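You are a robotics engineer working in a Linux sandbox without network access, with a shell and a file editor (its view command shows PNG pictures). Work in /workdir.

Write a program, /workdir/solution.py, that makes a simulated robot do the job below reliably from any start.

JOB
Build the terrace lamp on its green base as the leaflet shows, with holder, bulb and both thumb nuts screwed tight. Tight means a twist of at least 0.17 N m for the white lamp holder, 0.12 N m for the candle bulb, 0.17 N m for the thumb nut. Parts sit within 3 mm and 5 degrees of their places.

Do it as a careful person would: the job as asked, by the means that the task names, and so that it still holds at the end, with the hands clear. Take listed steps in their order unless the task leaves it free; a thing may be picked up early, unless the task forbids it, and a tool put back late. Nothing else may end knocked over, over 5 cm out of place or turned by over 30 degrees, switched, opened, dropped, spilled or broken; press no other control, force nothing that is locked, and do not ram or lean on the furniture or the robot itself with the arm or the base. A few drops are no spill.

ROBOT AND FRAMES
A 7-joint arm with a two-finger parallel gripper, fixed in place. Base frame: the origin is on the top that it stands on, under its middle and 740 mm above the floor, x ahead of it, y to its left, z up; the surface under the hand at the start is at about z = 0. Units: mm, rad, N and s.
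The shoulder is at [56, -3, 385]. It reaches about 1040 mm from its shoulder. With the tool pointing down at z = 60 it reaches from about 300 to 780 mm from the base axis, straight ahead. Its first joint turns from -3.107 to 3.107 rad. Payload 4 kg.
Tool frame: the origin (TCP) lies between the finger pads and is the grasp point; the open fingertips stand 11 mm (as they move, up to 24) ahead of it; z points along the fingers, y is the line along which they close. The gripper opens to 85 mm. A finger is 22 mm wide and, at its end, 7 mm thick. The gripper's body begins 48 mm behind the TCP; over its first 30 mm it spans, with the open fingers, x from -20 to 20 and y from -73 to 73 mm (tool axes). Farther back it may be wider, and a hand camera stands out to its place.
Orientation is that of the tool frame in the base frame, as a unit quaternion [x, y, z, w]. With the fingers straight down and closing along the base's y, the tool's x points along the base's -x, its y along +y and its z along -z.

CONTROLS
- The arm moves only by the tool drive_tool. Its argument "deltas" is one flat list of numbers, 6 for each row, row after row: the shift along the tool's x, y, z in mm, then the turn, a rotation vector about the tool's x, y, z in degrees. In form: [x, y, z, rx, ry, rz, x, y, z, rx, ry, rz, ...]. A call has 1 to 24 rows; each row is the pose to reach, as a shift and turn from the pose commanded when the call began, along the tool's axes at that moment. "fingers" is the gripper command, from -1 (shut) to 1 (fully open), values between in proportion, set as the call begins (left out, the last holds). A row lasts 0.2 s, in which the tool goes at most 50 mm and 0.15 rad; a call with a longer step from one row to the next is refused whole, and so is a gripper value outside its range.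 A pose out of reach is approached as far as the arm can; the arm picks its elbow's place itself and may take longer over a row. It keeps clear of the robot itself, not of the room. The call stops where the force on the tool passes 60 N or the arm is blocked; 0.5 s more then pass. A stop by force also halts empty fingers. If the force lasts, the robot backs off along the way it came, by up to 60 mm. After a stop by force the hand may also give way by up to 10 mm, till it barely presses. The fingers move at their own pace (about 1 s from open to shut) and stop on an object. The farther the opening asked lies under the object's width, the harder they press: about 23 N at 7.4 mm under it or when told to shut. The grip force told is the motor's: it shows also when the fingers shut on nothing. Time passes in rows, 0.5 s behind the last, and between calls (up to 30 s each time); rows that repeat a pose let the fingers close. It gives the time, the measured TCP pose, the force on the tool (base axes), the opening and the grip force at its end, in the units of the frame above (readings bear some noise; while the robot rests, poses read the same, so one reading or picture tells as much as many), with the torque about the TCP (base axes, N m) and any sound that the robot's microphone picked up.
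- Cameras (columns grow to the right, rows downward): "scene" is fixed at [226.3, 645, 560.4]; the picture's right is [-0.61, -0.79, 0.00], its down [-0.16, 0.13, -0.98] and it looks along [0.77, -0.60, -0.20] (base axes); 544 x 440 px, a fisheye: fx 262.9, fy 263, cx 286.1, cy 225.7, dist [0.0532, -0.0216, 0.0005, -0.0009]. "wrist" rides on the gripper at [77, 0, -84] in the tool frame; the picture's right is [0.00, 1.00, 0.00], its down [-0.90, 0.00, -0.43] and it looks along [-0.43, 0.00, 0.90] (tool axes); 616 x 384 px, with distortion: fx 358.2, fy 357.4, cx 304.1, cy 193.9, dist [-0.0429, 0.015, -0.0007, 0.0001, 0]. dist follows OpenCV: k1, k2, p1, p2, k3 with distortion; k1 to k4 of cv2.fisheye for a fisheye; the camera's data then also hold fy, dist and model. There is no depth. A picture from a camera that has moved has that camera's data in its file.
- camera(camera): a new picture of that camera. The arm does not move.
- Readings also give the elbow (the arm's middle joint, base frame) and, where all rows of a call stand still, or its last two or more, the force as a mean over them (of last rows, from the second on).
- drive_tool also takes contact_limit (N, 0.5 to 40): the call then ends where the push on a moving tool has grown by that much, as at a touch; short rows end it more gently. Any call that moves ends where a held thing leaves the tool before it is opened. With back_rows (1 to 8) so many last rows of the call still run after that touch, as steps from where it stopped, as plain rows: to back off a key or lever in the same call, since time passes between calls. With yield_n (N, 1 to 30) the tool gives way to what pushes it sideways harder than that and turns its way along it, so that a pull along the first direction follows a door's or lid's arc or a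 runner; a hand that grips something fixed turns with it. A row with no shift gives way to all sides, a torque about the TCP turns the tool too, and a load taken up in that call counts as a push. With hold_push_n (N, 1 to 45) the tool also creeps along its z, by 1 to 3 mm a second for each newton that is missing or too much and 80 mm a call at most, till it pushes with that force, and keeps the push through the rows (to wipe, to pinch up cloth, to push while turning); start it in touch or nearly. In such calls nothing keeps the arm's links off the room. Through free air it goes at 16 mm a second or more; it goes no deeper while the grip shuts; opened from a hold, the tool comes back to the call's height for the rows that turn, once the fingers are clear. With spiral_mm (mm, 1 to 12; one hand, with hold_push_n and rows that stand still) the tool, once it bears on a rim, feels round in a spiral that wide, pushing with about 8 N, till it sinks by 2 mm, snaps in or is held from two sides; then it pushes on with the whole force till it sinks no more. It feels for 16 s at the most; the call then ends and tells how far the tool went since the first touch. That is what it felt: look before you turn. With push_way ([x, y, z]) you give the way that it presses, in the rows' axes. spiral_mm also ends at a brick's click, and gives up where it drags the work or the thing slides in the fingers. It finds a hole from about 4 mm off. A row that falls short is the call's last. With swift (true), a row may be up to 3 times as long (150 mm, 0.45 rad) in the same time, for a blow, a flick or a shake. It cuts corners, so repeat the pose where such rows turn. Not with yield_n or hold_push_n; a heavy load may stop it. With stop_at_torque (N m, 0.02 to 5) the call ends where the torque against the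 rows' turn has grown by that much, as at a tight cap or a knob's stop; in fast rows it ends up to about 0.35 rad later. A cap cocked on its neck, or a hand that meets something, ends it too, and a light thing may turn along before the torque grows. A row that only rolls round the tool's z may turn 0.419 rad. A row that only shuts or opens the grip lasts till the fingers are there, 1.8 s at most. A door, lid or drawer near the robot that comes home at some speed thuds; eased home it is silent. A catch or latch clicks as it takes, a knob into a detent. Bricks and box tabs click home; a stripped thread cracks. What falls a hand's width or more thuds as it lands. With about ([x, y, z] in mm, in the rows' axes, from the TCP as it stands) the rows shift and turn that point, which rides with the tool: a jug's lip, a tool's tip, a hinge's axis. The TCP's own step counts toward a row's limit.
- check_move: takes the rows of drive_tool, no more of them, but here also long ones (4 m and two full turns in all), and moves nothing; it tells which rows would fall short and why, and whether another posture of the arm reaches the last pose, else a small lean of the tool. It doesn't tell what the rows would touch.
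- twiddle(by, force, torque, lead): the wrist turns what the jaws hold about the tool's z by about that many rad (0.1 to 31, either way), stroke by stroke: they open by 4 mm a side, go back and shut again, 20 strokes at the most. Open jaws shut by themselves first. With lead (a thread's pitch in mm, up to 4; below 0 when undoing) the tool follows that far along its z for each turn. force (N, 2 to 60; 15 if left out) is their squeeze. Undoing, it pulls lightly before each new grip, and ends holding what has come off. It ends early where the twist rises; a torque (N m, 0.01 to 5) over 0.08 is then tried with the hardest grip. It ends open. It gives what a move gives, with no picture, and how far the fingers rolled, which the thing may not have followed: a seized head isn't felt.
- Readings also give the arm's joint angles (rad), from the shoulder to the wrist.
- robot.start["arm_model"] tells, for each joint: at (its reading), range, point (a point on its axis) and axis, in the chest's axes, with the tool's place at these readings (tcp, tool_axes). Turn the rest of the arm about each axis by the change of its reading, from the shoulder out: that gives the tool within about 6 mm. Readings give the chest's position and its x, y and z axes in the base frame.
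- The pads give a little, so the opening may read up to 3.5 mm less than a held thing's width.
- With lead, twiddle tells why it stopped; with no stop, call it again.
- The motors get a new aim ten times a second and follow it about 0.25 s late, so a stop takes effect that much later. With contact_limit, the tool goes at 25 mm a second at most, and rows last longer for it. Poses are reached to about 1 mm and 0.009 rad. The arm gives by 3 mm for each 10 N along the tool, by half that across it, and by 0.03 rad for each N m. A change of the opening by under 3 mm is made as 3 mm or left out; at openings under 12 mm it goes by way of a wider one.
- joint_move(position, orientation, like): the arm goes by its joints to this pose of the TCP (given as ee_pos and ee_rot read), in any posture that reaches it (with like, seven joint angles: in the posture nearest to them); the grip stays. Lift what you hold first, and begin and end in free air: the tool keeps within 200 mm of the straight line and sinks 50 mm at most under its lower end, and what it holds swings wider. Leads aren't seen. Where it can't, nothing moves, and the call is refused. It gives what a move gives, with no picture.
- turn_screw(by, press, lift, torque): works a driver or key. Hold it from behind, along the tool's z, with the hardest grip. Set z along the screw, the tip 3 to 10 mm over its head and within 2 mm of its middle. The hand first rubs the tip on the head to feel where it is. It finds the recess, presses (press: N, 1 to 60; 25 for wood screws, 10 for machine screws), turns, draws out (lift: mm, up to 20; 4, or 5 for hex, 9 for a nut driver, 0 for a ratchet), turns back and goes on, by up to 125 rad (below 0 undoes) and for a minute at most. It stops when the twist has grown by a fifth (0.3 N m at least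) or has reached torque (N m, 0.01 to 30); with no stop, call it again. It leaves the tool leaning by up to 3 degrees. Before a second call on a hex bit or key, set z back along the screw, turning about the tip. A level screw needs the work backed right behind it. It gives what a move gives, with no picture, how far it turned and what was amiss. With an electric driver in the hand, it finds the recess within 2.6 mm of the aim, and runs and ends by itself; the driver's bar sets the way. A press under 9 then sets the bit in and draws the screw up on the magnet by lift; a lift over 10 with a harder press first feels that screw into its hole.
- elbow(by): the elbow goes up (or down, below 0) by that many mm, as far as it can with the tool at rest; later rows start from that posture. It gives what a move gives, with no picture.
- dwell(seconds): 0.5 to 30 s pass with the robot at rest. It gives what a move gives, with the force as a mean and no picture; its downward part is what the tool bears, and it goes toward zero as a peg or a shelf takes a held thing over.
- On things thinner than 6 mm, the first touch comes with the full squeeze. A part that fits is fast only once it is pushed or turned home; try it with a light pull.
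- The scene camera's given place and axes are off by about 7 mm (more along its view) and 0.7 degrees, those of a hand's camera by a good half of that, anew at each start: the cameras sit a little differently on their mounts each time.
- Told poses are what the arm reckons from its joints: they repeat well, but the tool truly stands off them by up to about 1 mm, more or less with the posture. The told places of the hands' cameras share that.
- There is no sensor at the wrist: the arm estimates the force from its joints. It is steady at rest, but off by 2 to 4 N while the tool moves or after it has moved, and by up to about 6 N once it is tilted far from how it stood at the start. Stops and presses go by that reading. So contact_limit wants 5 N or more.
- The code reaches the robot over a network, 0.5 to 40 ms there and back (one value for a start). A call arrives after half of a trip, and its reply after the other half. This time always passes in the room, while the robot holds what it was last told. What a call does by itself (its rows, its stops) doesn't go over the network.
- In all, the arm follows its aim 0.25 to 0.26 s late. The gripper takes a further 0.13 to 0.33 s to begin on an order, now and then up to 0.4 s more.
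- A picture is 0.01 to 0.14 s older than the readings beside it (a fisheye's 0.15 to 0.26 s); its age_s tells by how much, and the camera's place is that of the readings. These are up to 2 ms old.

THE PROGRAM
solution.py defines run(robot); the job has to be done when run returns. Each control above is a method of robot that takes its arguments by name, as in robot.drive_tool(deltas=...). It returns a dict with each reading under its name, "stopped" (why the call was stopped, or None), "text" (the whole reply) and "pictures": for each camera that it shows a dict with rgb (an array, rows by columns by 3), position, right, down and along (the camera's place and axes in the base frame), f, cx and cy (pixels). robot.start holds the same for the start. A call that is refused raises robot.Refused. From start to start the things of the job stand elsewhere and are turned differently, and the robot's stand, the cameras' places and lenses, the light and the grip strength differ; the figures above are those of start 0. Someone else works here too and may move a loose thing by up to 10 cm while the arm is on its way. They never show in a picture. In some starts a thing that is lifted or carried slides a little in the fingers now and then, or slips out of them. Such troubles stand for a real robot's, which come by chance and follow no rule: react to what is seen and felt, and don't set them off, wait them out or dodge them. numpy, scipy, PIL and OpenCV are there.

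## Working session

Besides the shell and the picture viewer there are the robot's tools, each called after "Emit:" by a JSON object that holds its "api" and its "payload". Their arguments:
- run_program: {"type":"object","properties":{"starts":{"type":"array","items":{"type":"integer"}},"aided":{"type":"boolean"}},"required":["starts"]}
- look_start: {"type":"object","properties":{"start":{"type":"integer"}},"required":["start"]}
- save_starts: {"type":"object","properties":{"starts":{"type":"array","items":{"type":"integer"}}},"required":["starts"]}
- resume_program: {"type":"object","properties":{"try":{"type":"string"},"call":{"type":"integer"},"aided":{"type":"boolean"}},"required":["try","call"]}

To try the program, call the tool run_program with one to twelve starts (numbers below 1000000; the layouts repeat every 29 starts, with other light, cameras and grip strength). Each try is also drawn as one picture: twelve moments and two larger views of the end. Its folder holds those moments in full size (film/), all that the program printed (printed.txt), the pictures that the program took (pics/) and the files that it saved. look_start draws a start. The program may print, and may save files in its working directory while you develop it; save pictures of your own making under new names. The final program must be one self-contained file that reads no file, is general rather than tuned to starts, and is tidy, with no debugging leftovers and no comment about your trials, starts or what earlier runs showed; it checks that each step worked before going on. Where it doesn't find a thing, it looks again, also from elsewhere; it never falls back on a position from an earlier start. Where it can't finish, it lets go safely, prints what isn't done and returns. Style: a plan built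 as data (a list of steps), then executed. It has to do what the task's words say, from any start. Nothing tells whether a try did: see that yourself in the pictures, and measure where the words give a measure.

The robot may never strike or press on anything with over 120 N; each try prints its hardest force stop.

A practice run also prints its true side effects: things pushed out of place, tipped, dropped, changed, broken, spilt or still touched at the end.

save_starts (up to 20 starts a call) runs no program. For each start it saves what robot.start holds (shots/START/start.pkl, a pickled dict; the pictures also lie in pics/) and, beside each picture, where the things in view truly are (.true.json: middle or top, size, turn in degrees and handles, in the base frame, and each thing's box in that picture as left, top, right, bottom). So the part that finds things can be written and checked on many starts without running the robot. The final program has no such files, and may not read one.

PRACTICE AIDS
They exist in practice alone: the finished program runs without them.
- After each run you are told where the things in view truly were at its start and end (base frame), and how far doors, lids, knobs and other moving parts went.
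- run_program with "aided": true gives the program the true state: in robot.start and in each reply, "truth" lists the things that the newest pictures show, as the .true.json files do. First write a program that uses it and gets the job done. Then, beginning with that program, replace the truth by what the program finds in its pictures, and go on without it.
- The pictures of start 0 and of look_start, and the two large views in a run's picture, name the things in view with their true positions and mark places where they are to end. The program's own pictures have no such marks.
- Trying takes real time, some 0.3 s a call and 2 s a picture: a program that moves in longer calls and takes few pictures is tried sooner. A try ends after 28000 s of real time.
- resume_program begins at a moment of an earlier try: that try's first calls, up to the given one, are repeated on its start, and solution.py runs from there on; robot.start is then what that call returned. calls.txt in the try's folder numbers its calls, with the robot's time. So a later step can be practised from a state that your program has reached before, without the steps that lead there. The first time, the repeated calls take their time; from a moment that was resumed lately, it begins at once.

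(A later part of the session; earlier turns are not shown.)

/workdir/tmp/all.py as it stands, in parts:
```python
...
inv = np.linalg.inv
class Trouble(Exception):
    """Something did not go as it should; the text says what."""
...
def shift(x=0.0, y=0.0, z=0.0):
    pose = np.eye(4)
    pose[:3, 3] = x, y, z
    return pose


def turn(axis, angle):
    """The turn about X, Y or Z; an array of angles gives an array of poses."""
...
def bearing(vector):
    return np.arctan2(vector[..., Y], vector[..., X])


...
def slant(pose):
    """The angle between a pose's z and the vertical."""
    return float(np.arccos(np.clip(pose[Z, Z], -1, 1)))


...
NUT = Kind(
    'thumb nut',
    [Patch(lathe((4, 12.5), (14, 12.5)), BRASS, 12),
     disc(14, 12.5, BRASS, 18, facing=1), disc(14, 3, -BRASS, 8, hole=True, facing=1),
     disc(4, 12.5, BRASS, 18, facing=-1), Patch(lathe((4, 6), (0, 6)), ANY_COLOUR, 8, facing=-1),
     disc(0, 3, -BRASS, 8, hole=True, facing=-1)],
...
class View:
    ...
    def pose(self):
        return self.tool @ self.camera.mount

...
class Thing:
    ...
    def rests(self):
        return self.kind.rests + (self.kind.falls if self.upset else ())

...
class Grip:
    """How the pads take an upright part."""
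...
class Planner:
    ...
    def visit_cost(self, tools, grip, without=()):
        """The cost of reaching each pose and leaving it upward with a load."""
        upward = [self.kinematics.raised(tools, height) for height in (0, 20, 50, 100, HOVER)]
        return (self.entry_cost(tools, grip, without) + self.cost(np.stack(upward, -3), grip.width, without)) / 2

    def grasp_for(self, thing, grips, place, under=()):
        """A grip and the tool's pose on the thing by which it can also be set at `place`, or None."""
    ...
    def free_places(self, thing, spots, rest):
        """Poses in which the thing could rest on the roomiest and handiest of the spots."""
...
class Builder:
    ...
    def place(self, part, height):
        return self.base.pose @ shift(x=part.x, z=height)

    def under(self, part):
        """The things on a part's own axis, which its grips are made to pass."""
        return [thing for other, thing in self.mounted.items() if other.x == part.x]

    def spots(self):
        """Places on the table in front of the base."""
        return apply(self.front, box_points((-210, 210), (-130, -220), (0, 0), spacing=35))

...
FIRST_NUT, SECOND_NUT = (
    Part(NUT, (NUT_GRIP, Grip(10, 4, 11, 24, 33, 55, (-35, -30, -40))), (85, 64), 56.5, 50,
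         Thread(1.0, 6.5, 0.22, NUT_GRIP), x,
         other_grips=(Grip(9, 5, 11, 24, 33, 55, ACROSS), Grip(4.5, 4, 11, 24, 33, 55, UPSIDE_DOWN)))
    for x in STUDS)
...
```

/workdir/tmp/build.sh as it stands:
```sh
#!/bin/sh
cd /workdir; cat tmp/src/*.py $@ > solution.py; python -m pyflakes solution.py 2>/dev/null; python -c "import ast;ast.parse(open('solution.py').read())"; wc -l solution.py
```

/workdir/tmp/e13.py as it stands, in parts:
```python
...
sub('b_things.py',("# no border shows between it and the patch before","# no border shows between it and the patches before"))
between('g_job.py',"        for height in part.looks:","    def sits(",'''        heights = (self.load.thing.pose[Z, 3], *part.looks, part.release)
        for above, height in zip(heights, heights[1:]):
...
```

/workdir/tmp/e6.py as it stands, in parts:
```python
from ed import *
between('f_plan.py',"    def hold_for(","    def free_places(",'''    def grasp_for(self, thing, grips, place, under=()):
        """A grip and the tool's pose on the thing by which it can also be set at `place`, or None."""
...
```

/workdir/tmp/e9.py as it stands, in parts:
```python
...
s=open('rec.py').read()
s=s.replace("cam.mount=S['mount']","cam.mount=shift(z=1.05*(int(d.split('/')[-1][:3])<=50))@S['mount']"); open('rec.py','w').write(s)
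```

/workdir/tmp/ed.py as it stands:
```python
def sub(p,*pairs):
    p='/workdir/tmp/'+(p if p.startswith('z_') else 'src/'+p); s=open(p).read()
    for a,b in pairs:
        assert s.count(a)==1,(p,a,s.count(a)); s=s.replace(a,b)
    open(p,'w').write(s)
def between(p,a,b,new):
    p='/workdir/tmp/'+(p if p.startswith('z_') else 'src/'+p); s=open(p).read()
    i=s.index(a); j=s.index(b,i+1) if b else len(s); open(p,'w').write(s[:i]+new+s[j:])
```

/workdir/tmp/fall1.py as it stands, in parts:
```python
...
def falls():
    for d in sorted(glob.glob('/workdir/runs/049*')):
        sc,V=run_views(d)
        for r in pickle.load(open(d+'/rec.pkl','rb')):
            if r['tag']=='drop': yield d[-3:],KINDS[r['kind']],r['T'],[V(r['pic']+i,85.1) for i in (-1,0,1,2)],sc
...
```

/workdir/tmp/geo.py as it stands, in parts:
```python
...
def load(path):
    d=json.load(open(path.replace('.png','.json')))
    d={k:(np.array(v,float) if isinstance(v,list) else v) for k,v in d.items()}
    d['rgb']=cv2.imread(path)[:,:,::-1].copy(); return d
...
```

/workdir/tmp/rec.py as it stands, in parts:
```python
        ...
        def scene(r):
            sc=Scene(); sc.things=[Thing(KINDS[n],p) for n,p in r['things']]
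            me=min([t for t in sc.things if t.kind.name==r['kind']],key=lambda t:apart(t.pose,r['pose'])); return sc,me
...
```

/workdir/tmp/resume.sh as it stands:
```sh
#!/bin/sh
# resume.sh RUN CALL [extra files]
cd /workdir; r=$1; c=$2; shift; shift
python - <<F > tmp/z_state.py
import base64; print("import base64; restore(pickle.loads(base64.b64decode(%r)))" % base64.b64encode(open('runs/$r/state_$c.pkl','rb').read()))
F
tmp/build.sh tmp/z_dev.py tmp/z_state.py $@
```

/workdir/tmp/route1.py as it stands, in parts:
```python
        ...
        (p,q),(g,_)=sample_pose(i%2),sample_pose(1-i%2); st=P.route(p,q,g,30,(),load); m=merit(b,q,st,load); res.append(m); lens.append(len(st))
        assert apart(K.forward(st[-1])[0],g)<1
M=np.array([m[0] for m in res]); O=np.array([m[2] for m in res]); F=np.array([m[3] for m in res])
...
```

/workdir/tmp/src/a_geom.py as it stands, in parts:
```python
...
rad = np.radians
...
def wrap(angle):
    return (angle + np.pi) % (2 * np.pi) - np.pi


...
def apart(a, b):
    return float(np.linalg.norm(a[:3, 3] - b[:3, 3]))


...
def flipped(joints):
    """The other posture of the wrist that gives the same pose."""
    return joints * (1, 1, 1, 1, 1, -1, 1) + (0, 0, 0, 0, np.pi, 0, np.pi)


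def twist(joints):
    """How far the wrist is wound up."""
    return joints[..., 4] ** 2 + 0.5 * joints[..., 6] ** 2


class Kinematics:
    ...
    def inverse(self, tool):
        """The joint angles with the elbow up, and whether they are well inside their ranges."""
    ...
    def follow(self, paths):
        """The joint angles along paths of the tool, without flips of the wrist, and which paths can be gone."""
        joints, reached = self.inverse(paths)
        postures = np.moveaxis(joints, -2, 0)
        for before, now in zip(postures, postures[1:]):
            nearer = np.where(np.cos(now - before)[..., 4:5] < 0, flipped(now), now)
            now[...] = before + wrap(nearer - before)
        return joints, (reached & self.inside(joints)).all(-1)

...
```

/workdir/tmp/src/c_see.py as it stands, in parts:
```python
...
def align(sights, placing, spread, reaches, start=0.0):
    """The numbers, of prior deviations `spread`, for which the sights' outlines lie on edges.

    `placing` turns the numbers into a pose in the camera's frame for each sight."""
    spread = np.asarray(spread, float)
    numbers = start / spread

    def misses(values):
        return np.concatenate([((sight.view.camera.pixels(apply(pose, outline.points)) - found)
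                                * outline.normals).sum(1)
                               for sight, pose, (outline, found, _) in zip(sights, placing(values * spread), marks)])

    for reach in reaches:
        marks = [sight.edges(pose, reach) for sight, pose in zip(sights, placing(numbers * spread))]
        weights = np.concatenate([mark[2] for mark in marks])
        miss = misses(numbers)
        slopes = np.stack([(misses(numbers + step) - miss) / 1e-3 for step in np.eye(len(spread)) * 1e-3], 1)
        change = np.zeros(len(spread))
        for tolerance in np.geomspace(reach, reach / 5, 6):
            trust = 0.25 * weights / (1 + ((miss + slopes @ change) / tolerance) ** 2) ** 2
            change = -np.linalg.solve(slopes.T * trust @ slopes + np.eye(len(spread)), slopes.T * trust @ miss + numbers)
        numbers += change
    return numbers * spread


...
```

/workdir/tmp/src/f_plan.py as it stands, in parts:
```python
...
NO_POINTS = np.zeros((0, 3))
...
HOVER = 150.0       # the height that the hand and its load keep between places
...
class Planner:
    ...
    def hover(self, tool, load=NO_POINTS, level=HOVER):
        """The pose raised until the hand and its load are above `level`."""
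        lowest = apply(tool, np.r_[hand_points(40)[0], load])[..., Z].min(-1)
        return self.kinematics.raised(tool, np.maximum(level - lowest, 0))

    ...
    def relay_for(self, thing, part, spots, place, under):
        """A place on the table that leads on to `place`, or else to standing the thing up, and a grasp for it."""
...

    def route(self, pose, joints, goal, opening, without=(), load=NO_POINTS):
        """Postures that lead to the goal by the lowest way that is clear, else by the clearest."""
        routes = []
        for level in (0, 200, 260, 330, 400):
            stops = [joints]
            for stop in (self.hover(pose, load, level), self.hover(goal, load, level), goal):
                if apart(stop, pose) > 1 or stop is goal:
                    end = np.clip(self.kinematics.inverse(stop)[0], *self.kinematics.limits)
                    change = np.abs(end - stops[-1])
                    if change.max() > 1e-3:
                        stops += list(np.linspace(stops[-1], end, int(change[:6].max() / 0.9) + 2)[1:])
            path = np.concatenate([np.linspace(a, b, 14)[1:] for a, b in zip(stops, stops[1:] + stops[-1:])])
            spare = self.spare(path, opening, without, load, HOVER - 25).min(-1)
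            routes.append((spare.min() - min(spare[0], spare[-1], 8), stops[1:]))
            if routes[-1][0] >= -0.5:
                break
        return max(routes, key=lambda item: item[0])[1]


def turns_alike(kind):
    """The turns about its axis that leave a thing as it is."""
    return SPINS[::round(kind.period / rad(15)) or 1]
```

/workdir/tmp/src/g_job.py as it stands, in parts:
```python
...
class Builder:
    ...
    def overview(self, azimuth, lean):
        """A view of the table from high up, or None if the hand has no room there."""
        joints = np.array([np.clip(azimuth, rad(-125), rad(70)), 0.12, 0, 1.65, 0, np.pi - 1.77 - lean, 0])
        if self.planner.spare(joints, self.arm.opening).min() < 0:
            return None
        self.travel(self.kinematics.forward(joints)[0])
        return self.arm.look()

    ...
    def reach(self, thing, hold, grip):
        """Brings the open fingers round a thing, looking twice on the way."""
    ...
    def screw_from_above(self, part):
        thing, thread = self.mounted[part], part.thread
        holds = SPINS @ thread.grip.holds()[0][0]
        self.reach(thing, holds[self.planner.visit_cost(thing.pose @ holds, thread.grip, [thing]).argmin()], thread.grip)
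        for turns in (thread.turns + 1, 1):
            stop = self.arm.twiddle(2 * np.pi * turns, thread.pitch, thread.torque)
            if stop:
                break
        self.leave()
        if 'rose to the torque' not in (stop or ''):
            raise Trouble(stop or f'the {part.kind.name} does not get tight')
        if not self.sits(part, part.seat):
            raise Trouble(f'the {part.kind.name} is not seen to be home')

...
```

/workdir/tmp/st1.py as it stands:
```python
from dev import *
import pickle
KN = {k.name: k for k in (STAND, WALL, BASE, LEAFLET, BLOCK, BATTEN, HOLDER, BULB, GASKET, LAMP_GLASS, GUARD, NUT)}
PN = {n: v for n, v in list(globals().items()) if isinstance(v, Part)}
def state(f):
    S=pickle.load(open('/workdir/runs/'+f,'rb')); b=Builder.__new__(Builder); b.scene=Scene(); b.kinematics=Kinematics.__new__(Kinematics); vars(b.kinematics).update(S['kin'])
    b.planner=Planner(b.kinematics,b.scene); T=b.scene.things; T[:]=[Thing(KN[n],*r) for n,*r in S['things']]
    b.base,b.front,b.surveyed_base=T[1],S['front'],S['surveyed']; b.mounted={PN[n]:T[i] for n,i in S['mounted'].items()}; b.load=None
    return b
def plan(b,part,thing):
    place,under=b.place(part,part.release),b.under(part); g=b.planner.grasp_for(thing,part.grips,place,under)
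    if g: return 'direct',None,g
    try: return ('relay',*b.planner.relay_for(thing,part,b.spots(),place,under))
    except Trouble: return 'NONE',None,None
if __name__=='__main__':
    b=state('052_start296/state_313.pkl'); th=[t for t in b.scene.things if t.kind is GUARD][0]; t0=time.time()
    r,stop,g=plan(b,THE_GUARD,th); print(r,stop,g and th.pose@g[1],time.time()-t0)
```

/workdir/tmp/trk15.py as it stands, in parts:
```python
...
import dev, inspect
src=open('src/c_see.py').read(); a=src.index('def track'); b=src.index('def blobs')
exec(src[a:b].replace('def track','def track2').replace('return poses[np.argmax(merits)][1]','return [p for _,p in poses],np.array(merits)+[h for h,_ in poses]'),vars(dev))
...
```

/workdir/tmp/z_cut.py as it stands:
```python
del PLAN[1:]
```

```bash
cd /workdir/tmp && cp -r src src_bak6 && python - <<'E'
from ed import *
sub('a_geom.py',
('''def twist(joints):''','''def nearest(joints, before):
    """The posture nearest to `before` that gives the same pose as `joints`."""
    nearer = np.where(np.cos(joints - before)[..., 4:5] < 0, flipped(joints), joints)
    return before + wrap(nearer - before)


def drawn_up(azimuth, lean=0.0):
    """A posture with the hand high up and close to the arm, clear of the stand's post."""
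    return np.array([np.clip(azimuth, rad(-125), rad(70)), 0.12, 0, 1.65, 0, np.pi - 1.77 - lean, 0])


def twist(joints):'''),
('''            nearer = np.where(np.cos(now - before)[..., 4:5] < 0, flipped(now), now)
            now[...] = before + wrap(nearer - before)
''','''            now[...] = nearest(now, before)
'''))
sub('g_job.py',('''np.array([np.clip(azimuth, rad(-125), rad(70)), 0.12, 0, 1.65, 0, np.pi - 1.77 - lean, 0])''','drawn_up(azimuth, lean)'))
between('f_plan.py','    def route(','def turns_alike','''    def route(self, pose, joints, goal, opening, without=(), load=NO_POINTS):
        """Postures that lead to the goal by the lowest way that is clear, else by the clearest."""
        def above(tool, posture, level):
            raised = self.hover(tool, load, level)
            return [nearest(self.kinematics.inverse(raised)[0], posture)] if apart(raised, tool) > 1 else []

        end, routes = self.kinematics.inverse(goal)[0], []
        for detour, level in product(([], [drawn_up((joints[0] + end[0]) / 2)]), (0, 200, 260, 330, 400)):
            stops = [joints]
            for corner in [*above(pose, joints, level), *detour, *above(goal, end, level), end]:
                corner = np.clip(corner, *self.kinematics.limits)
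                change = np.abs(corner - stops[-1])
                if change.max() > 1e-3:
                    stops += list(np.linspace(stops[-1], corner, int(change[:6].max() / 0.9) + 2)[1:])
            path = np.concatenate([np.linspace(a, b, 14)[1:] for a, b in zip(stops, stops[1:] + stops[-1:])])
            spare = self.spare(path, opening, without, load, HOVER - 25).min(-1)
            routes.append((spare.min() - min(spare[0], spare[-1], 8), stops[1:]))
            if routes[-1][0] >= -0.5:
                break
        return max(routes, key=lambda item: item[0])[1]


''')
E
grep -n "def between" -A8 ed.py; sed -n '/def route/,/def turns_alike/p' src/f_plan.py | tail -8; OMP_NUM_THREADS=1 python route1.py 40; python - <<'E'
from st1 import *
print(state('057_start304/state_185.pkl').kinematics.limits)
E
```

```text
6:def between(p,a,b,new):
7-    p='/workdir/tmp/'+(p if p.startswith('z_') else 'src/'+p); s=open(p).read()
8-    i=s.index(a); j=s.index(b,i+1) if b else len(s); open(p,'w').write(s[:i]+new+s[j:])
            spare = self.spare(path, opening, without, load, HOVER - 25).min(-1)
            routes.append((spare.min() - min(spare[0], spare[-1], 8), stops[1:]))
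            if routes[-1][0] >= -0.5:
                break
        return max(routes, key=lambda item: item[0])[1]


def turns_alike(kind):
880 merit<-1 15 things<0 11 <-10 6 floor<-20 0 stops 3.19 t 64
[(-17, 'wall'), (-21, 'leaflet'), (-111, 'wall'), (-17, 'wall'), (-15, 'stand'), (-24, 'leaflet'), (-23, 'wall'), (-10, 'wall'), (-36, 'leaflet'), (-35, 'wall')]
[[-3.   -2.15 -3.    0.08 -3.   -1.99 -3.  ]
 [ 3.    2.15  3.    2.48  3.    1.99  3.  ]]
```

```bash
cd /workdir/tmp && sed -i 's/^        assert apart/        if m[0]<-8 and len(sys.argv)>2:\n            print(d[14:],m[:2],"from",apply(inv(b.front),p[:3,3])[0],(inv(b.front)@p)[:3,2],"to",apply(inv(b.front),g[:3,3])[0],(inv(b.front)@g)[:3,2]); S=[q]+list(st)\n            for a,c in zip(S,S[1:]): print("    ",a,c,round(P.spare(np.linspace(a,c,14),30,(),load,HOVER-25).min()))\n        assert apart/' route1.py && OMP_NUM_THREADS=1 python route1.py 40 v
```

```text
051_start294 (np.float64(-17.153528373554423), 'wall') from [-194.     7.6  234.8] [-0.  -0.3 -1. ] to [ -0.1  -0.3 232.1] [ 0.  -0.7 -0.7]
     [ 0.7  0.3  0.   2.2 -2.9 -0.8  0.6] [ 0.7  0.3  0.   2.1 -2.2 -0.3  0.5] 12
     [ 0.7  0.3  0.   2.1 -2.2 -0.3  0.5] [ 0.7  0.2  0.   1.9 -1.4  0.3  0.3] 12
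     [ 0.7  0.2  0.   1.9 -1.4  0.3  0.3] [ 0.7  0.2  0.   1.8 -0.7  0.8  0.2] -9
     [ 0.7  0.2  0.   1.8 -0.7  0.8  0.2] [0.7 0.1 0.  1.6 0.  1.4 0. ] 12
     [0.7 0.1 0.  1.6 0.  1.4 0. ] [0.7 0.8 0.  1.5 0.6 1.4 0.6] 8
058_start310 (np.float64(-20.651747218459263), 'leaflet') from [  0.1   0.5 232.1] [-0.7 -0.3 -0.7] to [-69.7  72.3 207.6] [-0.7 -0.2 -0.7]
     [-1.7  0.7  0.   2.  -1.4  0.8 -0.7] [-1.7  0.4  0.   1.9 -1.1  0.9 -1.1] 12
     [-1.7  0.4  0.   1.9 -1.1  0.9 -1.1] [-1.6  0.5  0.   1.8 -0.3  0.5 -1.1] 12
     [-1.6  0.5  0.   1.8 -0.3  0.5 -1.1] [-1.6  0.5  0.   1.8  0.5  0.  -1.1] -13
     [-1.6  0.5  0.   1.8  0.5  0.  -1.1] [-1.6  0.6  0.   1.7  1.2 -0.4 -1.2] -11
     [-1.6  0.6  0.   1.7  1.2 -0.4 -1.2] [-1.6  0.6  0.   1.7  2.  -0.8 -1.2] 12
     [-1.6  0.6  0.   1.7  2.  -0.8 -1.2] [-1.6  0.8  0.   1.8  1.8 -0.8 -0.8] 12
058_start312 (np.float64(-110.7104594045602), 'wall') from [-306.8   96.9  209.6] [ 0.5 -0.5 -0.7] to [  0.1   0.  237.3] [-0.1 -0.2 -1. ]
     [ 1.6  0.6  0.   2.3 -2.4 -1.   0.2] [ 1.6  0.1  0.   1.9 -2.6 -1.7  0.8] -36
     [ 1.6  0.1  0.   1.9 -2.6 -1.7  0.8] [ 1.4  0.1  0.   1.9 -1.9 -0.9  0.6] -14
     [ 1.4  0.1  0.   1.9 -1.9 -0.9  0.6] [ 1.2  0.1  0.   1.8 -1.3 -0.2  0.4] -108
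     [ 1.2  0.1  0.   1.8 -1.3 -0.2  0.4] [ 1.1  0.1  0.   1.7 -0.6  0.6  0.2] -108
     [ 1.1  0.1  0.   1.7 -0.6  0.6  0.2] [0.9 0.1 0.  1.6 0.  1.4 0. ] -108
     [0.9 0.1 0.  1.6 0.  1.4 0. ] [0.2 0.6 0.  0.8 0.2 1.9 0.7] 12
     [0.2 0.6 0.  0.8 0.2 1.9 0.7] [0.2 0.7 0.  1.4 0.2 1.2 0.6] 9
058_start314 (np.float64(-17.44953226403652), 'wall') from [ -0.4   0.5 195.5] [ 0.7 -0.4 -0.5] to [-141.9 -144.2  230.8] [ 0.1 -0.8 -0.6]
     [ 1.   0.9  0.   1.8 -1.8 -1.   0.5] [ 1.   0.8  0.   1.8 -1.8 -1.1  0.6] 5
     [ 1.   0.8  0.   1.8 -1.8 -1.1  0.6] [ 1.   0.6  0.   1.7 -1.2 -0.2  0.4] 12
     [ 1.   0.6  0.   1.7 -1.2 -0.2  0.4] [ 1.   0.3  0.   1.7 -0.6  0.6  0.2] -10
     [ 1.   0.3  0.   1.7 -0.6  0.6  0.2] [0.9 0.1 0.  1.6 0.  1.4 0. ] 12
     [0.9 0.1 0.  1.6 0.  1.4 0. ] [0.9 0.7 0.  1.7 0.6 1.5 0.5] 12
     [0.9 0.7 0.  1.7 0.6 1.5 0.5] [0.9 0.8 0.  1.7 0.6 1.4 0.4] 12
058_start315 (np.float64(-15.405627974884283), 'stand') from [-285.    92.6  231. ] [ 0.8 -0.  -0.6] to [ -0.   -0.6 238.8] [-0.1 -0.  -1. ]
     [1.7 0.7 0.  2.1 1.2 1.  0.4] [1.7 0.6 0.  2.1 1.1 1.1 0.6] -7
     [1.7 0.6 0.  2.1 1.1 1.1 0.6] [1.1 0.6 0.  1.6 0.5 1.2 0.2] -7
     [1.1 0.6 0.  1.6 0.5 1.2 0.2] [ 0.5  0.7  0.   1.1 -0.   1.4 -0.1] 12
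     [ 0.5  0.7  0.   1.1 -0.   1.4 -0.1] [ 0.5  0.8  0.   1.2 -0.   1.2 -0.1] 8
058_start316 (np.float64(-24.00682027396806), 'leaflet') from [-141.1  -34.   211.1] [ 0.6 -0.4 -0.7] to [ -0.   -0.  202.9] [ 0.3 -0.7 -0.6]
     [ 0.3  0.6  0.   2.2 -1.9 -0.9  0.5] [ 0.2  0.5  0.   2.  -1.3 -0.1  0.3] -7
     [ 0.2  0.5  0.   2.  -1.3 -0.1  0.3] [ 0.2  0.3  0.   1.8 -0.6  0.6  0.2] -16
     [ 0.2  0.3  0.   1.8 -0.6  0.6  0.2] [0.2 0.1 0.  1.6 0.  1.4 0. ] 12
     [0.2 0.1 0.  1.6 0.  1.4 0. ] [ 0.1  0.6  0.   1.4  0.4  1.4 -1.2] 12
     [ 0.1  0.6  0.   1.4  0.4  1.4 -1.2] [ 0.   1.1  0.   1.2  0.8  1.5 -2.4] 12
058_start316 (np.float64(-23.448233105000668), 'wall') from [ -0.   -0.  204.7] [ 0.7 -0.4 -0.6] to [-148.1  115.4  239.1] [-0. -0. -1.]
     [ 0.1  0.8  0.   1.8 -1.9 -0.9  0.7] [ 0.1  0.6  0.   1.8 -1.2 -0.2  0.4] 7
     [ 0.1  0.6  0.   1.8 -1.2 -0.2  0.4] [ 0.1  0.3  0.   1.7 -0.6  0.6  0.2] -15
     [ 0.1  0.3  0.   1.7 -0.6  0.6  0.2] [0.  0.1 0.  1.6 0.  1.4 0. ] 12
     [0.  0.1 0.  1.6 0.  1.4 0. ] [-0.   0.6  0.   1.6 -0.   1.  -0.5] 12
058_start317 (np.float64(-10.304411018115104), 'wall') from [-181.9  102.7  221.2] [-0.5 -0.3 -0.8] to [  0.1   0.3 234.7] [-0.3 -0.2 -0.9]
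     [-1.4  0.8  0.   1.5  2.3 -0.7 -1.5] [-1.4  0.6  0.   1.4  2.5 -0.9 -1.7] 12
     [-1.4  0.6  0.   1.4  2.5 -0.9 -1.7] [-1.4  0.5  0.   1.5  1.7 -0.4 -1.7] 12
     [-1.4  0.5  0.   1.5  1.7 -0.4 -1.7] [-1.3  0.4  0.   1.6  1.   0.  -1.7] 7
     [-1.3  0.4  0.   1.6  1.   0.  -1.7] [-1.3  0.4  0.   1.7  0.3  0.5 -1.7] -2
     [-1.3  0.4  0.   1.7  0.3  0.5 -1.7] [-1.3  0.3  0.   1.8 -0.4  1.  -1.7] 12
     [-1.3  0.3  0.   1.8 -0.4  1.  -1.7] [-1.3  0.4  0.   2.  -0.6  0.7 -1.5] 12
058_start317 (np.float64(-35.85107180002042), 'leaflet') from [  0.1   0.3 222.2] [-0.1 -0.5 -0.8] to [  6.7 118.8 217.3] [-0.6 -0.  -0.8]
     [-1.4  0.7  0.   1.8 -0.6  1.1  2.4] [-1.4  0.6  0.   1.7 -0.6  1.2  2.3] 12
     [-1.4  0.6  0.   1.7 -0.6  1.2  2.3] [-1.5  0.5  0.   1.9  0.2  0.6  1.2] -7
     [-1.5  0.5  0.   1.9  0.2  0.6  1.2] [-1.6  0.4  0.   2.   0.9  0.1  0.1] -28
     [-1.6  0.4  0.   2.   0.9  0.1  0.1] [-1.6  0.4  0.   2.2  1.7 -0.5 -1. ] -28
     [-1.6  0.4  0.   2.2  1.7 -0.5 -1. ] [-1.6  0.5  0.   2.3  1.4 -0.5 -0.6] 12
058_start321 (np.float64(-34.97779467726821), 'wall') from [123.8  95.  228.3] [-0.4  0.  -0.9] to [  0.2   0.  204.7] [-0.5 -0.6 -0.6]
     [-1.1  0.4  0.   2.1  2.3 -0.5 -1.3] [-1.1  0.3  0.   2.   1.5  0.1 -0.8] -3
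     [-1.1  0.3  0.   2.   1.5  0.1 -0.8] [-1.1  0.2  0.   1.8  0.8  0.7 -0.4] -27
     [-1.1  0.2  0.   1.8  0.8  0.7 -0.4] [-1.1  0.1  0.   1.6  0.   1.4  0. ] 12
     [-1.1  0.1  0.   1.6  0.   1.4  0. ] [-1.   0.8  0.   1.7 -0.9  1.2  2.6] 12
880 merit<-1 15 things<0 11 <-10 6 floor<-20 0 stops 3.19 t 62
[(-17, 'wall'), (-21, 'leaflet'), (-111, 'wall'), (-17, 'wall'), (-15, 'stand'), (-24, 'leaflet'), (-23, 'wall'), (-10, 'wall'), (-36, 'leaflet'), (-35, 'wall')]
```

```bash
cd /workdir/tmp && python - <<'E'
from ed import *
between('f_plan.py','    def route(','def turns_alike','''    def route(self, pose, joints, goal, opening, without=(), load=NO_POINTS):
        """Postures that lead to the goal by the lowest way that is clear, else by the clearest.

        Where no direct way is clear, the arm draws back and turns its wrist there."""
        def above(tool, posture, level):
            raised = self.hover(tool, load, level)
            return [nearest(self.kinematics.inverse(raised)[0], posture)] if apart(raised, tool) > 1 else []

        end, routes = self.kinematics.inverse(goal)[0], []
        detours = [[np.r_[(joints[0] + end[0]) / 2 + side, shoulder, 0, elbow, wrist[4:]] for wrist in (joints, end)]
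                   for side in (0, -0.6, 0.6) for shoulder, elbow in ((0.1, 1.7), (0.2, 2.2), (-0.2, 1.9))]
        for detour, level in product([[], *detours], (0, 200, 260, 330, 400)):
            stops = [joints]
            for corner in [*above(pose, joints, level), *detour, *above(goal, end, level), end]:
                corner = np.clip(corner, *self.kinematics.limits)
                change = np.abs(corner - stops[-1])
                if change.max() > 1e-3:
                    stops += list(np.linspace(stops[-1], corner, int(change[:6].max() / 0.9) + 2)[1:])
            path = np.concatenate([np.linspace(a, b, 14)[1:] for a, b in zip(stops, stops[1:] + stops[-1:])])
            spare = self.spare(path, opening, without, load, HOVER - 25).min(-1)
            routes.append((spare.min() - min(spare[0], spare[-1], 8), stops[1:]))
            if routes[-1][0] >= -0.5:
                break
        return max(routes, key=lambda item: item[0])[1]


''')
sub('g_job.py',('drawn_up(azimuth, lean)','''np.array([np.clip(azimuth, rad(-125), rad(70)), 0.12, 0, 1.65, 0, np.pi - 1.77 - lean, 0])'''))
between('a_geom.py','def drawn_up','def twist(','')
E
OMP_NUM_THREADS=1 python route1.py 100 v
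```

```text
2200 merit<-1 8 things<0 2 <-10 0 floor<-20 0 stops 3.18 t 153
[]
```

```bash
cd /workdir && tmp/resume.sh 057_start304 185 tmp/z_cut.py
```

```text
1733 solution.py
```

Emit:
{"api": "resume_program", "payload": {"try": "057_start304", "call": 185, "aided": true}}

```text
start 304: the program ran to its end; ended at 583 s after 52 calls; force stops 0; side effects: none; picture: runs/061_start304/film.png
truly, at the start (base frame, mm): red gasket middle [360.0, 130.0, 15.0], turned -90.0 degrees; lamp glass middle [758.0, -4.0, 56.0], turned -156.0 degrees; brass guard middle [869.0, 48.0, 64.0], turned -97.0 degrees; white lamp holder middle [333.0, -29.0, 16.0], turned 7.0 degrees; candle bulb middle [432.0, 182.0, 18.0], turned -146.0 degrees; thumb nut middle [473.0, -116.0, 7.0], turned 107.0 degrees; thumb nut middle [525.0, -88.0, 7.0], turned -29.0 degrees; leaflet middle [457.0, 361.0, 133.0], turned -6.0 degrees
truly, at the end (base frame, mm): 
The lamp is built.
```

```bash
cd /workdir && cut -c1-170 runs/061_start304/log.txt; python - <<'E'
import pickle
R=pickle.load(open('/workdir/runs/061_start304/rec.pkl','rb'))
print([(r['pic'],[t['centre'] for t in r['truth'] if t['name']=='leaflet']) for r in R])
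E
tmp/resume.sh 057_start304 345
```

```text
== lay the gasket round the collar c1 t502.4 cpu1
   examined upset red gasket 0  p3
  reach red gasket [408.7 163.9  24.5] lean 40 q [ 1.   1.1  0.   2.2 -1.3 -0.7 -0.3] c10
   reached 
   load p6 c26 w5.2 [ 0.4  0.1 -0.6] [1.2 0.1 0.9] at [135.5 -66.5   0.5] 0.2 err [ 1.1 -0.4  0.1] tilt 178
   REFUSED joint_move it found no way there; nothing moved
   REFUSED joint_move it found no way there; nothing moved
   load p7 c37 w5.2 [-0.8 -0.  -0.7] [ 0.5  0.4 -0.7] at [ -0.9   0.3 151.4] 1.2 err [-0.2 -0.9  1. ] tilt 178
   load p8 c41 w5.2 [-0.8 -0.  -0.7] [ 0.5  0.4 -0.7] at [  0.5   1.  140.5] 0.1 err [-0.6 -1.6  1.1] tilt 179
   load p9 c45 w5.2 [-0.8 -0.  -0.7] [ 0.6  0.4 -0.7] at [  0.6   0.7 120.5] 0.1 err [-0.8 -1.2  1.1] tilt 179
   inspect p10 [-0.8 -0.   0.9  0.   0. ] 0.7 0.27 []
[(6, [[457.0, 361.0, 133.0]]), (7, [[457.0, 361.0, 133.0]]), (8, [[457.0, 361.0, 133.0]]), (9, [[457.0, 361.0, 133.0]]), (10, [])]
1732 solution.py
```

Emit:
{"api": "resume_program", "payload": {"try": "057_start304", "call": 345, "aided": true}}

```text
start 304: the program ran to its end; ended at 1325 s after 175 calls; force stops 0; side effects: none; picture: runs/062_start304/film.png
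truly, at the start (base frame, mm): red gasket middle [360.0, 130.0, 15.0], turned -90.0 degrees; lamp glass middle [758.0, -4.0, 56.0], turned -156.0 degrees; brass guard middle [869.0, 48.0, 64.0], turned -97.0 degrees; white lamp holder middle [333.0, -29.0, 16.0], turned 7.0 degrees; candle bulb middle [432.0, 182.0, 18.0], turned -146.0 degrees; thumb nut middle [473.0, -116.0, 7.0], turned 107.0 degrees; thumb nut middle [525.0, -88.0, 7.0], turned -29.0 degrees; leaflet middle [457.0, 361.0, 133.0], turned -6.0 degrees
truly, at the end (base frame, mm): lamp glass middle [539.0, 70.0, 97.0], turned 154.0 degrees; brass guard middle [539.0, 70.0, 110.0], turned -180.0 degrees; white lamp holder middle [540.0, 70.0, 52.0], turned 37.0 degrees; candle bulb middle [540.0, 70.0, 92.0], turned 42.0 degrees; thumb nut middle [473.0, -116.0, 7.0], turned 107.0 degrees; thumb nut middle [386.0, -50.0, 7.0], turned -147.0 degrees
Could not set the first thumb nut on its stud: the hand has no room to take the thumb nut.
Not done: set the first thumb nut on its stud; screw the first thumb nut tight; set the second thumb nut on its stud; screw the second thumb nut tight; take the hand away
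```

```bash
cd /workdir && cut -c1-190 runs/062_start304/log.txt | head -60
```

```text
== put the guard over the glass and the studs c1 t784.2 cpu0
   inspect p1 [ 0.  -0.   0.9  0.   0.1] 0.12 0.44 []
   inspect p2 [-0.1  0.3  0.7  0.4  0.2] 0.1 0.44 []
   inspect p3 [-0.1 -0.1 -0.7 -0.1  0.1] 0.22 0.57 []
   inspect p4 [-0.2  0.2  1.7  0.2  0.6] 0.22 0.6 []
   inspect p5 [ 0.1 -0.1  0.3 -0.1 -0.2] 0.22 0.54 []
   inspect p6 [-0.   0.1  0.7  0.1 -0. ] 0.23 0.54 []
   examined upset brass guard 5 err [-0.6  0.3 -0.4] tilt 5 p9
  reach brass guard [551.2  71.7 210.8] lean -5 q [ 0.1  0.7  0.   1.5  0.   1.  -0. ] c36
   reached err [-0.2  0.3 -0.4] tilt 5
   load p12 c48 w23.5 [0.1 0.1 0.1] [ 0.  -0.3  0. ] at [-0.   0.4 71.3] 5.2 err [-0.3  0.4 -0.4] tilt 5
   load p13 c53 w23.5 [-0.   0.2 -0.1] [0.2 0.1 0. ] at [  0.7   0.1 160.2] 0.2 err [-0.5 -0.7 -0.2] tilt 0
   load p14 c57 w23.5 [-0.   0.2 -0.1] [0.2 0.1 0. ] at [  0.6   1.1 160.3] 0.5 err [-0.3 -0.2 -0.1] tilt 0
   load p15 c61 w23.5 [-0.   0.2 -0.1] [0.3 0.1 0. ] at [ -0.6   0.2 101. ] 0.2 err [-0.5 -0.6 -0.4] tilt 0
   load p16 c65 w23.5 [-0.1  0.5 -0.1] [ 1.   0.3 -0.1] at [ 0.9 -0.2 64.2] 0.2 err [-0.4 -0.3 -0.2] tilt 0
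   load p17 c69 w23.5 [-0.1  0.5 -0.1] [ 1.2  0.2 -0.2] at [ 0.3  0.3 46. ] 0.1 err [ 0.  -0.6 -0.4] tilt 0
   inspect p18 [ 0.5  0.   0.5 -0.  -0.4] 0.83 0.39 [([539.0, 70.0, 110.0], 0)]
== set the first thumb nut on its stud c74 t932.8 cpu80
  reach thumb nut [524.9 -89.2  29.2] lean -20 q [-0.2  1.1  0.   1.3 -0.   1.  -0. ] c74
   reached err [-0.8  0.4  0. ] tilt 0
   load p21 c86 w23.2 [-0.  -0.2  0.1] [ 0.7  0.1 -0.2] at [ 14.3 158.2   0.4] 0.6 err [-1.1 -0.2  0.5] tilt 0
   [89] joint_move stop: the held thing left the tool; the commanded pose is now the measured o   [0.5, 2.0, 1.9] 
   TROUBLE the held thing left the tool; the commanded pose is now the  c89 p21 w0.0 ['lower', 'carry_over', 'travel', 'expect_no']
== set the first thumb nut on its stud c97 t967.7 cpu83
   examined upset thumb nut 180 err [-0.7  0.1  0. ] tilt 180 p25
   TROUBLE the hand has no room to take the thumb nut c107 p25 w85.3 ['mount', 'take', 'relay_for']
== set the first thumb nut on its stud c109 t1019.2 cpu198
   examined upset thumb nut 180 err [-0.7 -0.1  0. ] tilt 180 p28
   TROUBLE the hand has no room to take the thumb nut c118 p28 w85.3 ['mount', 'take', 'relay_for']
== set the first thumb nut on its stud c120 t1070.2 cpu311
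   examined upset thumb nut 180 err [-0.8  0.1  0. ] tilt 180 p31
   TROUBLE the hand has no room to take the thumb nut c129 p31 w85.3 ['mount', 'take', 'relay_for']
== set the first thumb nut on its stud c131 t1121.3 cpu412
   examined upset thumb nut 180 err [-0.8  0.1  0. ] tilt 180 p34
   TROUBLE the hand has no room to take the thumb nut c140 p34 w85.3 ['mount', 'take', 'relay_for']
== set the first thumb nut on its stud c142 t1172.3 cpu511
   examined upset thumb nut 180 err [-0.9 -0.   0. ] tilt 180 p37
   TROUBLE the hand has no room to take the thumb nut c151 p37 w85.3 ['mount', 'take', 'relay_for']
== set the first thumb nut on its stud c153 t1223.3 cpu621
   examined upset thumb nut 180 err [-0.8 -0.1  0. ] tilt 180 p40
   TROUBLE the hand has no room to take the thumb nut c162 p40 w85.3 ['mount', 'take', 'relay_for']
== set the first thumb nut on its stud c164 t1274.4 cpu724
   examined upset thumb nut 180 err [-0.7  0.   0. ] tilt 180 p43
   TROUBLE the hand has no room to take the thumb nut c173 p43 w85.3 ['mount', 'take', 'relay_for']
```

```bash
cd /workdir/tmp && cat plan3.py; cat > nut1.py <<'E'
from st1 import *
b=state('062_start304/state_109.pkl'); P=b.planner; K=b.kinematics
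th=[t for t in b.scene.things if t.kind is NUT and t.upset][0]
print([(t.kind.name,t.pose[:3,3].round()) for t in b.scene.things])
for grip in FIRST_NUT.other_grips[1:]+(Grip(4.5,4,11,24,33,55,(180,165,-165,155,-155)),):
    holds,c=grip.holds(); H=turn(Z,rad(grip.spins))@holds[:,None]; T=th.pose@H
    v=P.visit_cost(T,grip,[th])
    for l,row,t in zip(grip.leans,v,T):
        q,ok=K.inverse(t); s=P.spare(q,grip.opening,[th])
        print(l,np.isfinite(row).sum(),'ik',ok.sum(),'floor',s[:,0].max().round(1),'things ok',(s[:,1:].min(1)>=0).sum())
t0=time.time()
for rest in NUT.rests+NUT.falls:
    stops=P.free_places(th,b.spots(),rest); print(round(np.degrees(slant(rest))),len(stops),[s[:2,3].round() for s in stops[::max(len(stops)//5,1)]],sum(P.grasp_for(th,FIRST_NUT.other_grips+FIRST_NUT.grips,s) is not None for s in stops),round(time.time()-t0))
E
python nut1.py
```

```text
from st1 import *
rng=np.random.default_rng(int(sys.argv[1])); FS=[]
parts=dict(holder=(THE_HOLDER,'set the holder'),bulb=(THE_BULB,'set the bulb'),gasket=(THE_GASKET,'lay the'),glass=(THE_GLASS,'stand the'),guard=(THE_GUARD,'put the guard'),nut=(FIRST_NUT,'set the first'))
ALL=[(f[14:],pickle.load(open(f,'rb'))['text']) for f in glob.glob('/workdir/runs/05[12]*/state_*.pkl')+glob.glob('/workdir/runs/048*/state_*.pkl')]
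for name in sys.argv[3:]:
  part,text=parts[name]; FS=[f for f,t in ALL if t.startswith(text)]
  for rest in part.kind.falls[::2 if name=='guard' else 1] or part.kind.rests[:1]:
    res=[]; t0=time.time()
    for _ in range(int(sys.argv[2])):
        b=state(rng.choice(FS)); sc=b.scene; th=[t for t in sc.things if t.loose and t.kind is part.kind][0]; th.lost=False; home=th.middle
        while True:
            c=home+(b.base.middle-home)*rng.uniform(0,1)+rng.normal(0,50,3); th.pose=shift(c[0],c[1],sc.grounds(c)[-1])@turn(Z,rng.uniform(0,6.3))@rest
            if sc.spare(apply(th.pose,th.kind.hull)[None]+[0,0,1.5],0,[th]).min()>0: break
        r=''
        for i in range(4):
            k,stop,g=plan(b,part,th)
            if k=='direct': r+='D'; break
            if k=='NONE': r+='X(%d,%d)'%(sc.spare(apply(th.pose,th.kind.hull)[None]+[0,0,15],0,[th]).min(),np.hypot(*th.middle[:2])); break
            th.pose=stop; r+='rl'[slant(stop)>1]+str(g[0].height)
        res.append(r)
    print(name,round(np.degrees(slant(rest))),' '.join(res),round(time.time()-t0),flush=True)
[('stand', array([0., 0., 0.])), ('green base', array([539.,  70.,   0.])), ('leaflet', array([446., 265.,   3.])), ('wall', array([539., 479.,   0.])), ('brass guard', array([539.,  70.,  46.])), ('wooden block', array([269.,  29.,   0.])), ('batten', array([359., 129.,   0.])), ('red gasket', array([539.,  70.,  36.])), ('white lamp holder', array([539.,  70.,  37.])), ('thumb nut', array([ 471., -117.,    0.])), ('thumb nut', array([385., -50.,  14.])), ('candle bulb', array([539.,  70.,  50.])), ('lamp glass', array([539.,  70.,  41.]))]
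135 11 ik 18 floor 1.0 things ok 14
-135 8 ik 13 floor 1.0 things ok 20
145 13 ik 18 floor 1.7 things ok 20
-145 8 ik 14 floor 1.7 things ok 24
125 0 ik 20 floor -19.8 things ok 12
-125 0 ik 15 floor -0.2 things ok 17
180 23 ik 23 floor 5.7 things ok 24
165 16 ik 20 floor 3.8 things ok 24
-165 10 ik 18 floor 3.8 things ok 24
155 12 ik 18 floor 2.7 things ok 20
-155 9 ik 14 floor 2.7 things ok 24
0 5 [array([ 609., -120.]), array([ 609., -150.]), array([ 329., -151.]), array([ 329., -121.]), array([ 644., -120.])] 0 4
90 40 [array([ 602., -120.]), array([ 602., -150.]), array([ 322., -151.]), array([ 322., -121.]), array([ 637., -120.])] 23 39
180 5 [array([ 609., -120.]), array([ 609., -150.]), array([ 329., -151.]), array([ 329., -121.]), array([ 644., -120.])] 5 44
```

```bash
cd /workdir/tmp && cat > nut2.py <<'E'
from st1 import *
b=state('062_start304/state_109.pkl'); P=b.planner; K=b.kinematics; part=FIRST_NUT
th=[t for t in b.scene.things if t.kind is NUT and t.upset][0]; home=th.pose
up=P.free_places(th,b.spots(),NUT.rests[0])
for s in P.free_places(th,b.spots(),NUT.falls[0])[:24]:
    th.pose=home; g=P.grasp_for(th,part.other_grips+part.grips,s); th.pose=s
    f=lambda g:'-' if g is None else str(g[0].height)
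    print(s[:2,3].round(),round(np.degrees(bearing(s[:3,2]))),f(g),'mount',f(P.grasp_for(th,part.grips,b.place(part,part.release),b.under(part))),'stand',f(P.grasp_for(th,part.other_grips,up[0])),f(P.grasp_for(th,part.grips,up[0])))
g=part.grips[1]; holds,c=g.holds(); H=turn(Z,rad(g.spins))@holds[:,None]
print(np.isfinite(P.visit_cost(b.place(part,part.release)@H,g,[th])).sum(1), np.isfinite(P.visit_cost(th.pose@H,g,[th])).sum(1))
E
python nut2.py
```

```text
[ 602. -120.] 0 4.5 mount - stand - -
[ 604. -125.] 45 4.5 mount - stand - -
[ 609. -127.] 90 4.5 mount - stand - -
[ 614. -125.] 135 - mount - stand - -
[ 616. -120.] 180 - mount 10 stand - 10
[ 614. -115.] -135 - mount 10 stand - 10
[ 609. -113.] -90 - mount 10 stand - 10
[ 604. -115.] -45 4.5 mount - stand - -
[ 602. -150.] 0 4.5 mount - stand - -
[ 604. -155.] 45 4.5 mount - stand - -
[ 609. -157.] 90 4.5 mount - stand - -
[ 614. -155.] 135 - mount 10 stand - 10
[ 616. -150.] 180 - mount 10 stand - 10
[ 614. -145.] -135 - mount 10 stand - 10
[ 609. -143.] -90 4.5 mount 10 stand - 10
[ 604. -145.] -45 4.5 mount - stand - -
[ 322. -151.] 0 - mount - stand - -
[ 324. -155.] 45 4.5 mount 10 stand - 10
[ 329. -158.] 90 4.5 mount 10 stand - 10
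[ 334. -155.] 135 4.5 mount - stand - -
[ 336. -151.] 180 - mount - stand - -
[ 334. -146.] -135 4.5 mount - stand - -
[ 329. -144.] -90 4.5 mount 10 stand - 10
[ 324. -146.] -45 - mount - stand - -
[3 3 2] [0 0 0]
```

```bash
cd /workdir/tmp && python - <<'E'
from ed import *
between('f_plan.py','    def relay_for(','    def stroke_for','''    def relay_for(self, thing, part, spots, place, under):
        """A place on the table to move the thing to, and a grasp for that.

        Best is one that leads on to `place`, then one that leads on to standing the thing up, then any."""
        def leads_on(stop, stray):
            start, pivot = thing.pose, shift(*stop[:3, 3])
            thing.pose = pivot @ turn(Z, stray) @ inv(pivot) @ stop
            grasp = self.grasp_for(thing, *next_move)
            thing.pose = start
            return grasp is not None

        kind, grips, others = thing.kind, part.other_grips + part.grips, []
        mounting = part.grips, place, under
        standing_up = grips, self.free_places(thing, spots, kind.rests[0])[0]
        for rest, next_move in [*product(kind.rests[:1] + kind.falls[:1], [mounting]),
                                *product(kind.falls, [standing_up])]:
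            for stop in self.free_places(thing, spots, rest):
                grasp = self.grasp_for(thing, grips, stop)
                if grasp and all(leads_on(stop, stray) for stray in (0, -0.3, 0.3)):
                    return stop, grasp
                if grasp:
                    others.append((stop, grasp))
        if not others:
            raise Trouble(f'the hand has no room to take the {kind.name}')
        return others[0]

''')
E
export OMP_NUM_THREADS=1; (timeout 560 python plan3.py 11 24 nut > p3a.txt 2>&1 &) ; timeout 560 python plan3.py 12 20 holder bulb gasket; sleep 5; cat p3a.txt
```

```text
holder 90 l16D l16D D l16D l16D D l16D D l16D l16D l16D D l16D D D D D l16D X(4,534) l16D 159
holder 180 l16D l16D l16D l16D X(6,623) l16D l16D l16D l16D l16D l16D l16D l16D l16D l16D l16D l16D l16D l16D l16D 246
bulb 102 D D l56D D l47D D l47D D l47D l47D D l47D D D D D D l47D D D 23
gasket 0 D D D X(7,630) D D D D D X(0,522) D D D D D D D D D D 35
```

```bash
sleep 100; cd /workdir/tmp; cat p3a.txt; ps aux | grep plan3 | head -3
```

```text
agent    12183  0.0  0.0   4320  2640 ?        S    04:51   0:00 grep plan3
```

```bash
cd /workdir/tmp; export OMP_NUM_THREADS=1; (python plan3.py 11 14 nut > p3a.txt 2>&1 &) ; (python plan3.py 13 14 nut > p3b.txt 2>&1 &); cat > nut3.py <<'E'
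from st1 import *
import cProfile,pstats
b=state('062_start304/state_109.pkl'); th=[t for t in b.scene.things if t.kind is NUT and t.upset][0]
for i in range(4):
    t0=time.time(); k,stop,g=plan(b,FIRST_NUT,th); print(k,stop is not None and (stop[:3,3].round(),round(np.degrees(slant(stop))),round(np.degrees(bearing(stop[:3,2])))),g and g[0].height,round(time.time()-t0),flush=True)
    if k!='relay': break
    th.pose=stop
E
python nut3.py
```

```text
relay (array([ 602., -120.,   12.]), 90, 0) 4.5 310
relay (array([ 616., -120.,   12.]), 90, 180) 9 29
direct False 10 2
```

```bash
cd /workdir; head -3 runs/062_start304/calls.txt; tail -2 runs/062_start304/calls.txt; grep -c "" runs/062_start304/calls.txt
```

```text
1 1.1 s drive_tool
2 8.4 s joint_move
3 9.5 s dwell
519 1324.7 s dwell
520 1325.4 s drive_tool
520
```

```bash
cd /workdir; tmp/resume.sh 062_start304 109; sed -n 452,456p runs/062_start304/calls.txt
```

```text
1738 solution.py
452 987.4 s camera
453 1018.4 s dwell
454 1019.2 s drive_tool
455 1023.4 s joint_move
456 1024.4 s dwell
```

Emit:
{"api": "resume_program", "payload": {"try": "062_start304", "call": 454, "aided": true}}

```text
start 304: the program ran to its end; ended at 1816 s after 548 calls; force stops 0; side effects: none; picture: runs/063_start304/film.png
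truly, at the start (base frame, mm): red gasket middle [360.0, 130.0, 15.0], turned -90.0 degrees; lamp glass middle [758.0, -4.0, 56.0], turned -156.0 degrees; brass guard middle [869.0, 48.0, 64.0], turned -97.0 degrees; white lamp holder middle [333.0, -29.0, 16.0], turned 7.0 degrees; candle bulb middle [432.0, 182.0, 18.0], turned -146.0 degrees; thumb nut middle [473.0, -116.0, 7.0], turned 107.0 degrees; thumb nut middle [525.0, -88.0, 7.0], turned -29.0 degrees; leaflet middle [457.0, 361.0, 133.0], turned -6.0 degrees
truly, at the end (base frame, mm): lamp glass middle [539.0, 70.0, 97.0], turned 154.0 degrees; brass guard middle [539.0, 70.0, 110.0], turned -180.0 degrees; white lamp holder middle [540.0, 70.0, 52.0], turned 37.0 degrees; candle bulb middle [540.0, 70.0, 92.0], turned 42.0 degrees; thumb nut middle [474.0, 70.0, 57.0], turned 107.0 degrees; thumb nut middle [606.0, 70.0, 57.0], turned 146.0 degrees
The lamp is built.
```

```bash
cd /workdir; cut -c1-150 runs/063_start304/log.txt | grep -v "load p" | head -20; cat tmp/p3a.txt tmp/p3b.txt
```

```text
== set the first thumb nut on its stud c1 t1020.5 cpu0
   examined upset thumb nut 180 err [-0.6 -1.   0. ] tilt 180 p3
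  reach thumb nut [492.1 -67.7  23.7] lean -45 q [-0.2  1.4  0.   0.9 -0.1  1.6 -0.1] c10
   reached err [-3.1  0.4  0. ] tilt 180
   LAID 90 c41
   examined upset thumb nut 90 err [-0.9 -0.  -0. ] tilt 90 p11
  reach thumb nut [ 606.8 -124.    30.7] lean -10 q [-0.2  1.   0.   1.6 -0.1  0.3 -2.8] c53
   reached err [-1.1 -0.3 -0. ] tilt 90
   LAID 90 c77
   examined upset thumb nut 90 err [-0.2  0.1 -0. ] tilt 90 p19
  reach thumb nut [ 589.4 -121.1   23.5] lean 55 q [-0.4  1.3  0.   2.2  0.4 -1.3  0.1] c86
   reached err [ 0.9 -0.1 -0. ] tilt 90
   [121] drive_tool stop: stopped in row 12: the force on the tool changed by as much as was ask   [2.1, 1.6, 2.3] 
   inspect p27 [-0.1 -0.1  0.6 -0.  -0.1] 0.81 1.0 [([606.0, 70.0, 63.0], 0)]
== screw the first thumb nut tight c128 t1289.7 cpu178
  reach thumb nut [607.4  71.3  79.1] lean -25 q [0.2 1.2 0.  0.8 0.2 1.5 0.3] c128
   reached err [-0.4 -0.3 -5.9] tilt 0
   inspect p30 [-0.1  0.1  1.2  0.3 -0.4] 0.8 1.0 [([606.0, 70.0, 57.0], 0)]
== set the second thumb nut on its stud c316 t1521.2 cpu179
  reach thumb nut [ 468.5 -115.9   29. ] lean 25 q [-0.3  1.   0.   2.3  0.  -0.6  0. ] c316
nut 90 l9D D D l9D l9D X(4,561) l9D l9D l9D D l9D l9D D l9D 437
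nut 180 l4.5D l4.5D l4.5D X(8,578) X(4,426) X(9,591) l4.5D l4.5D l4.5D l4.5D l4.5D l4.5D X(7,410) l4.5D 892
nut 90 l4.5D l9D X(6,649) l9D l9D l9D l9D X(5,708) l9D X(6,562) X(0,494) D X(5,466) X(11,555) 1109
```

```bash
cd /workdir/tmp; python - <<'E'
from ed import *
sub('c_see.py',('''            change = -np.linalg.solve(slopes.T * trust @ slopes + np.eye(len(spread)), slopes.T * trust @ miss + numbers)
''','''            pulls = slopes.T * trust
            change = -np.linalg.solve(pulls @ slopes + np.eye(len(spread)), pulls @ miss + numbers)
'''))
sub('g_job.py',('''        self.reach(thing, holds[self.planner.visit_cost(thing.pose @ holds, thread.grip, [thing]).argmin()], thread.grip)
''','''        costs = self.planner.visit_cost(thing.pose @ holds, thread.grip, [thing])
        self.reach(thing, holds[costs.argmin()], thread.grip)
'''))
E
awk 'length>120 {print FILENAME": "FNR": "length}' src/*.py; pkill -f plan3.py; cd ..; tmp/build.sh tmp/z_dev.py
```

```text
1739 solution.py
```

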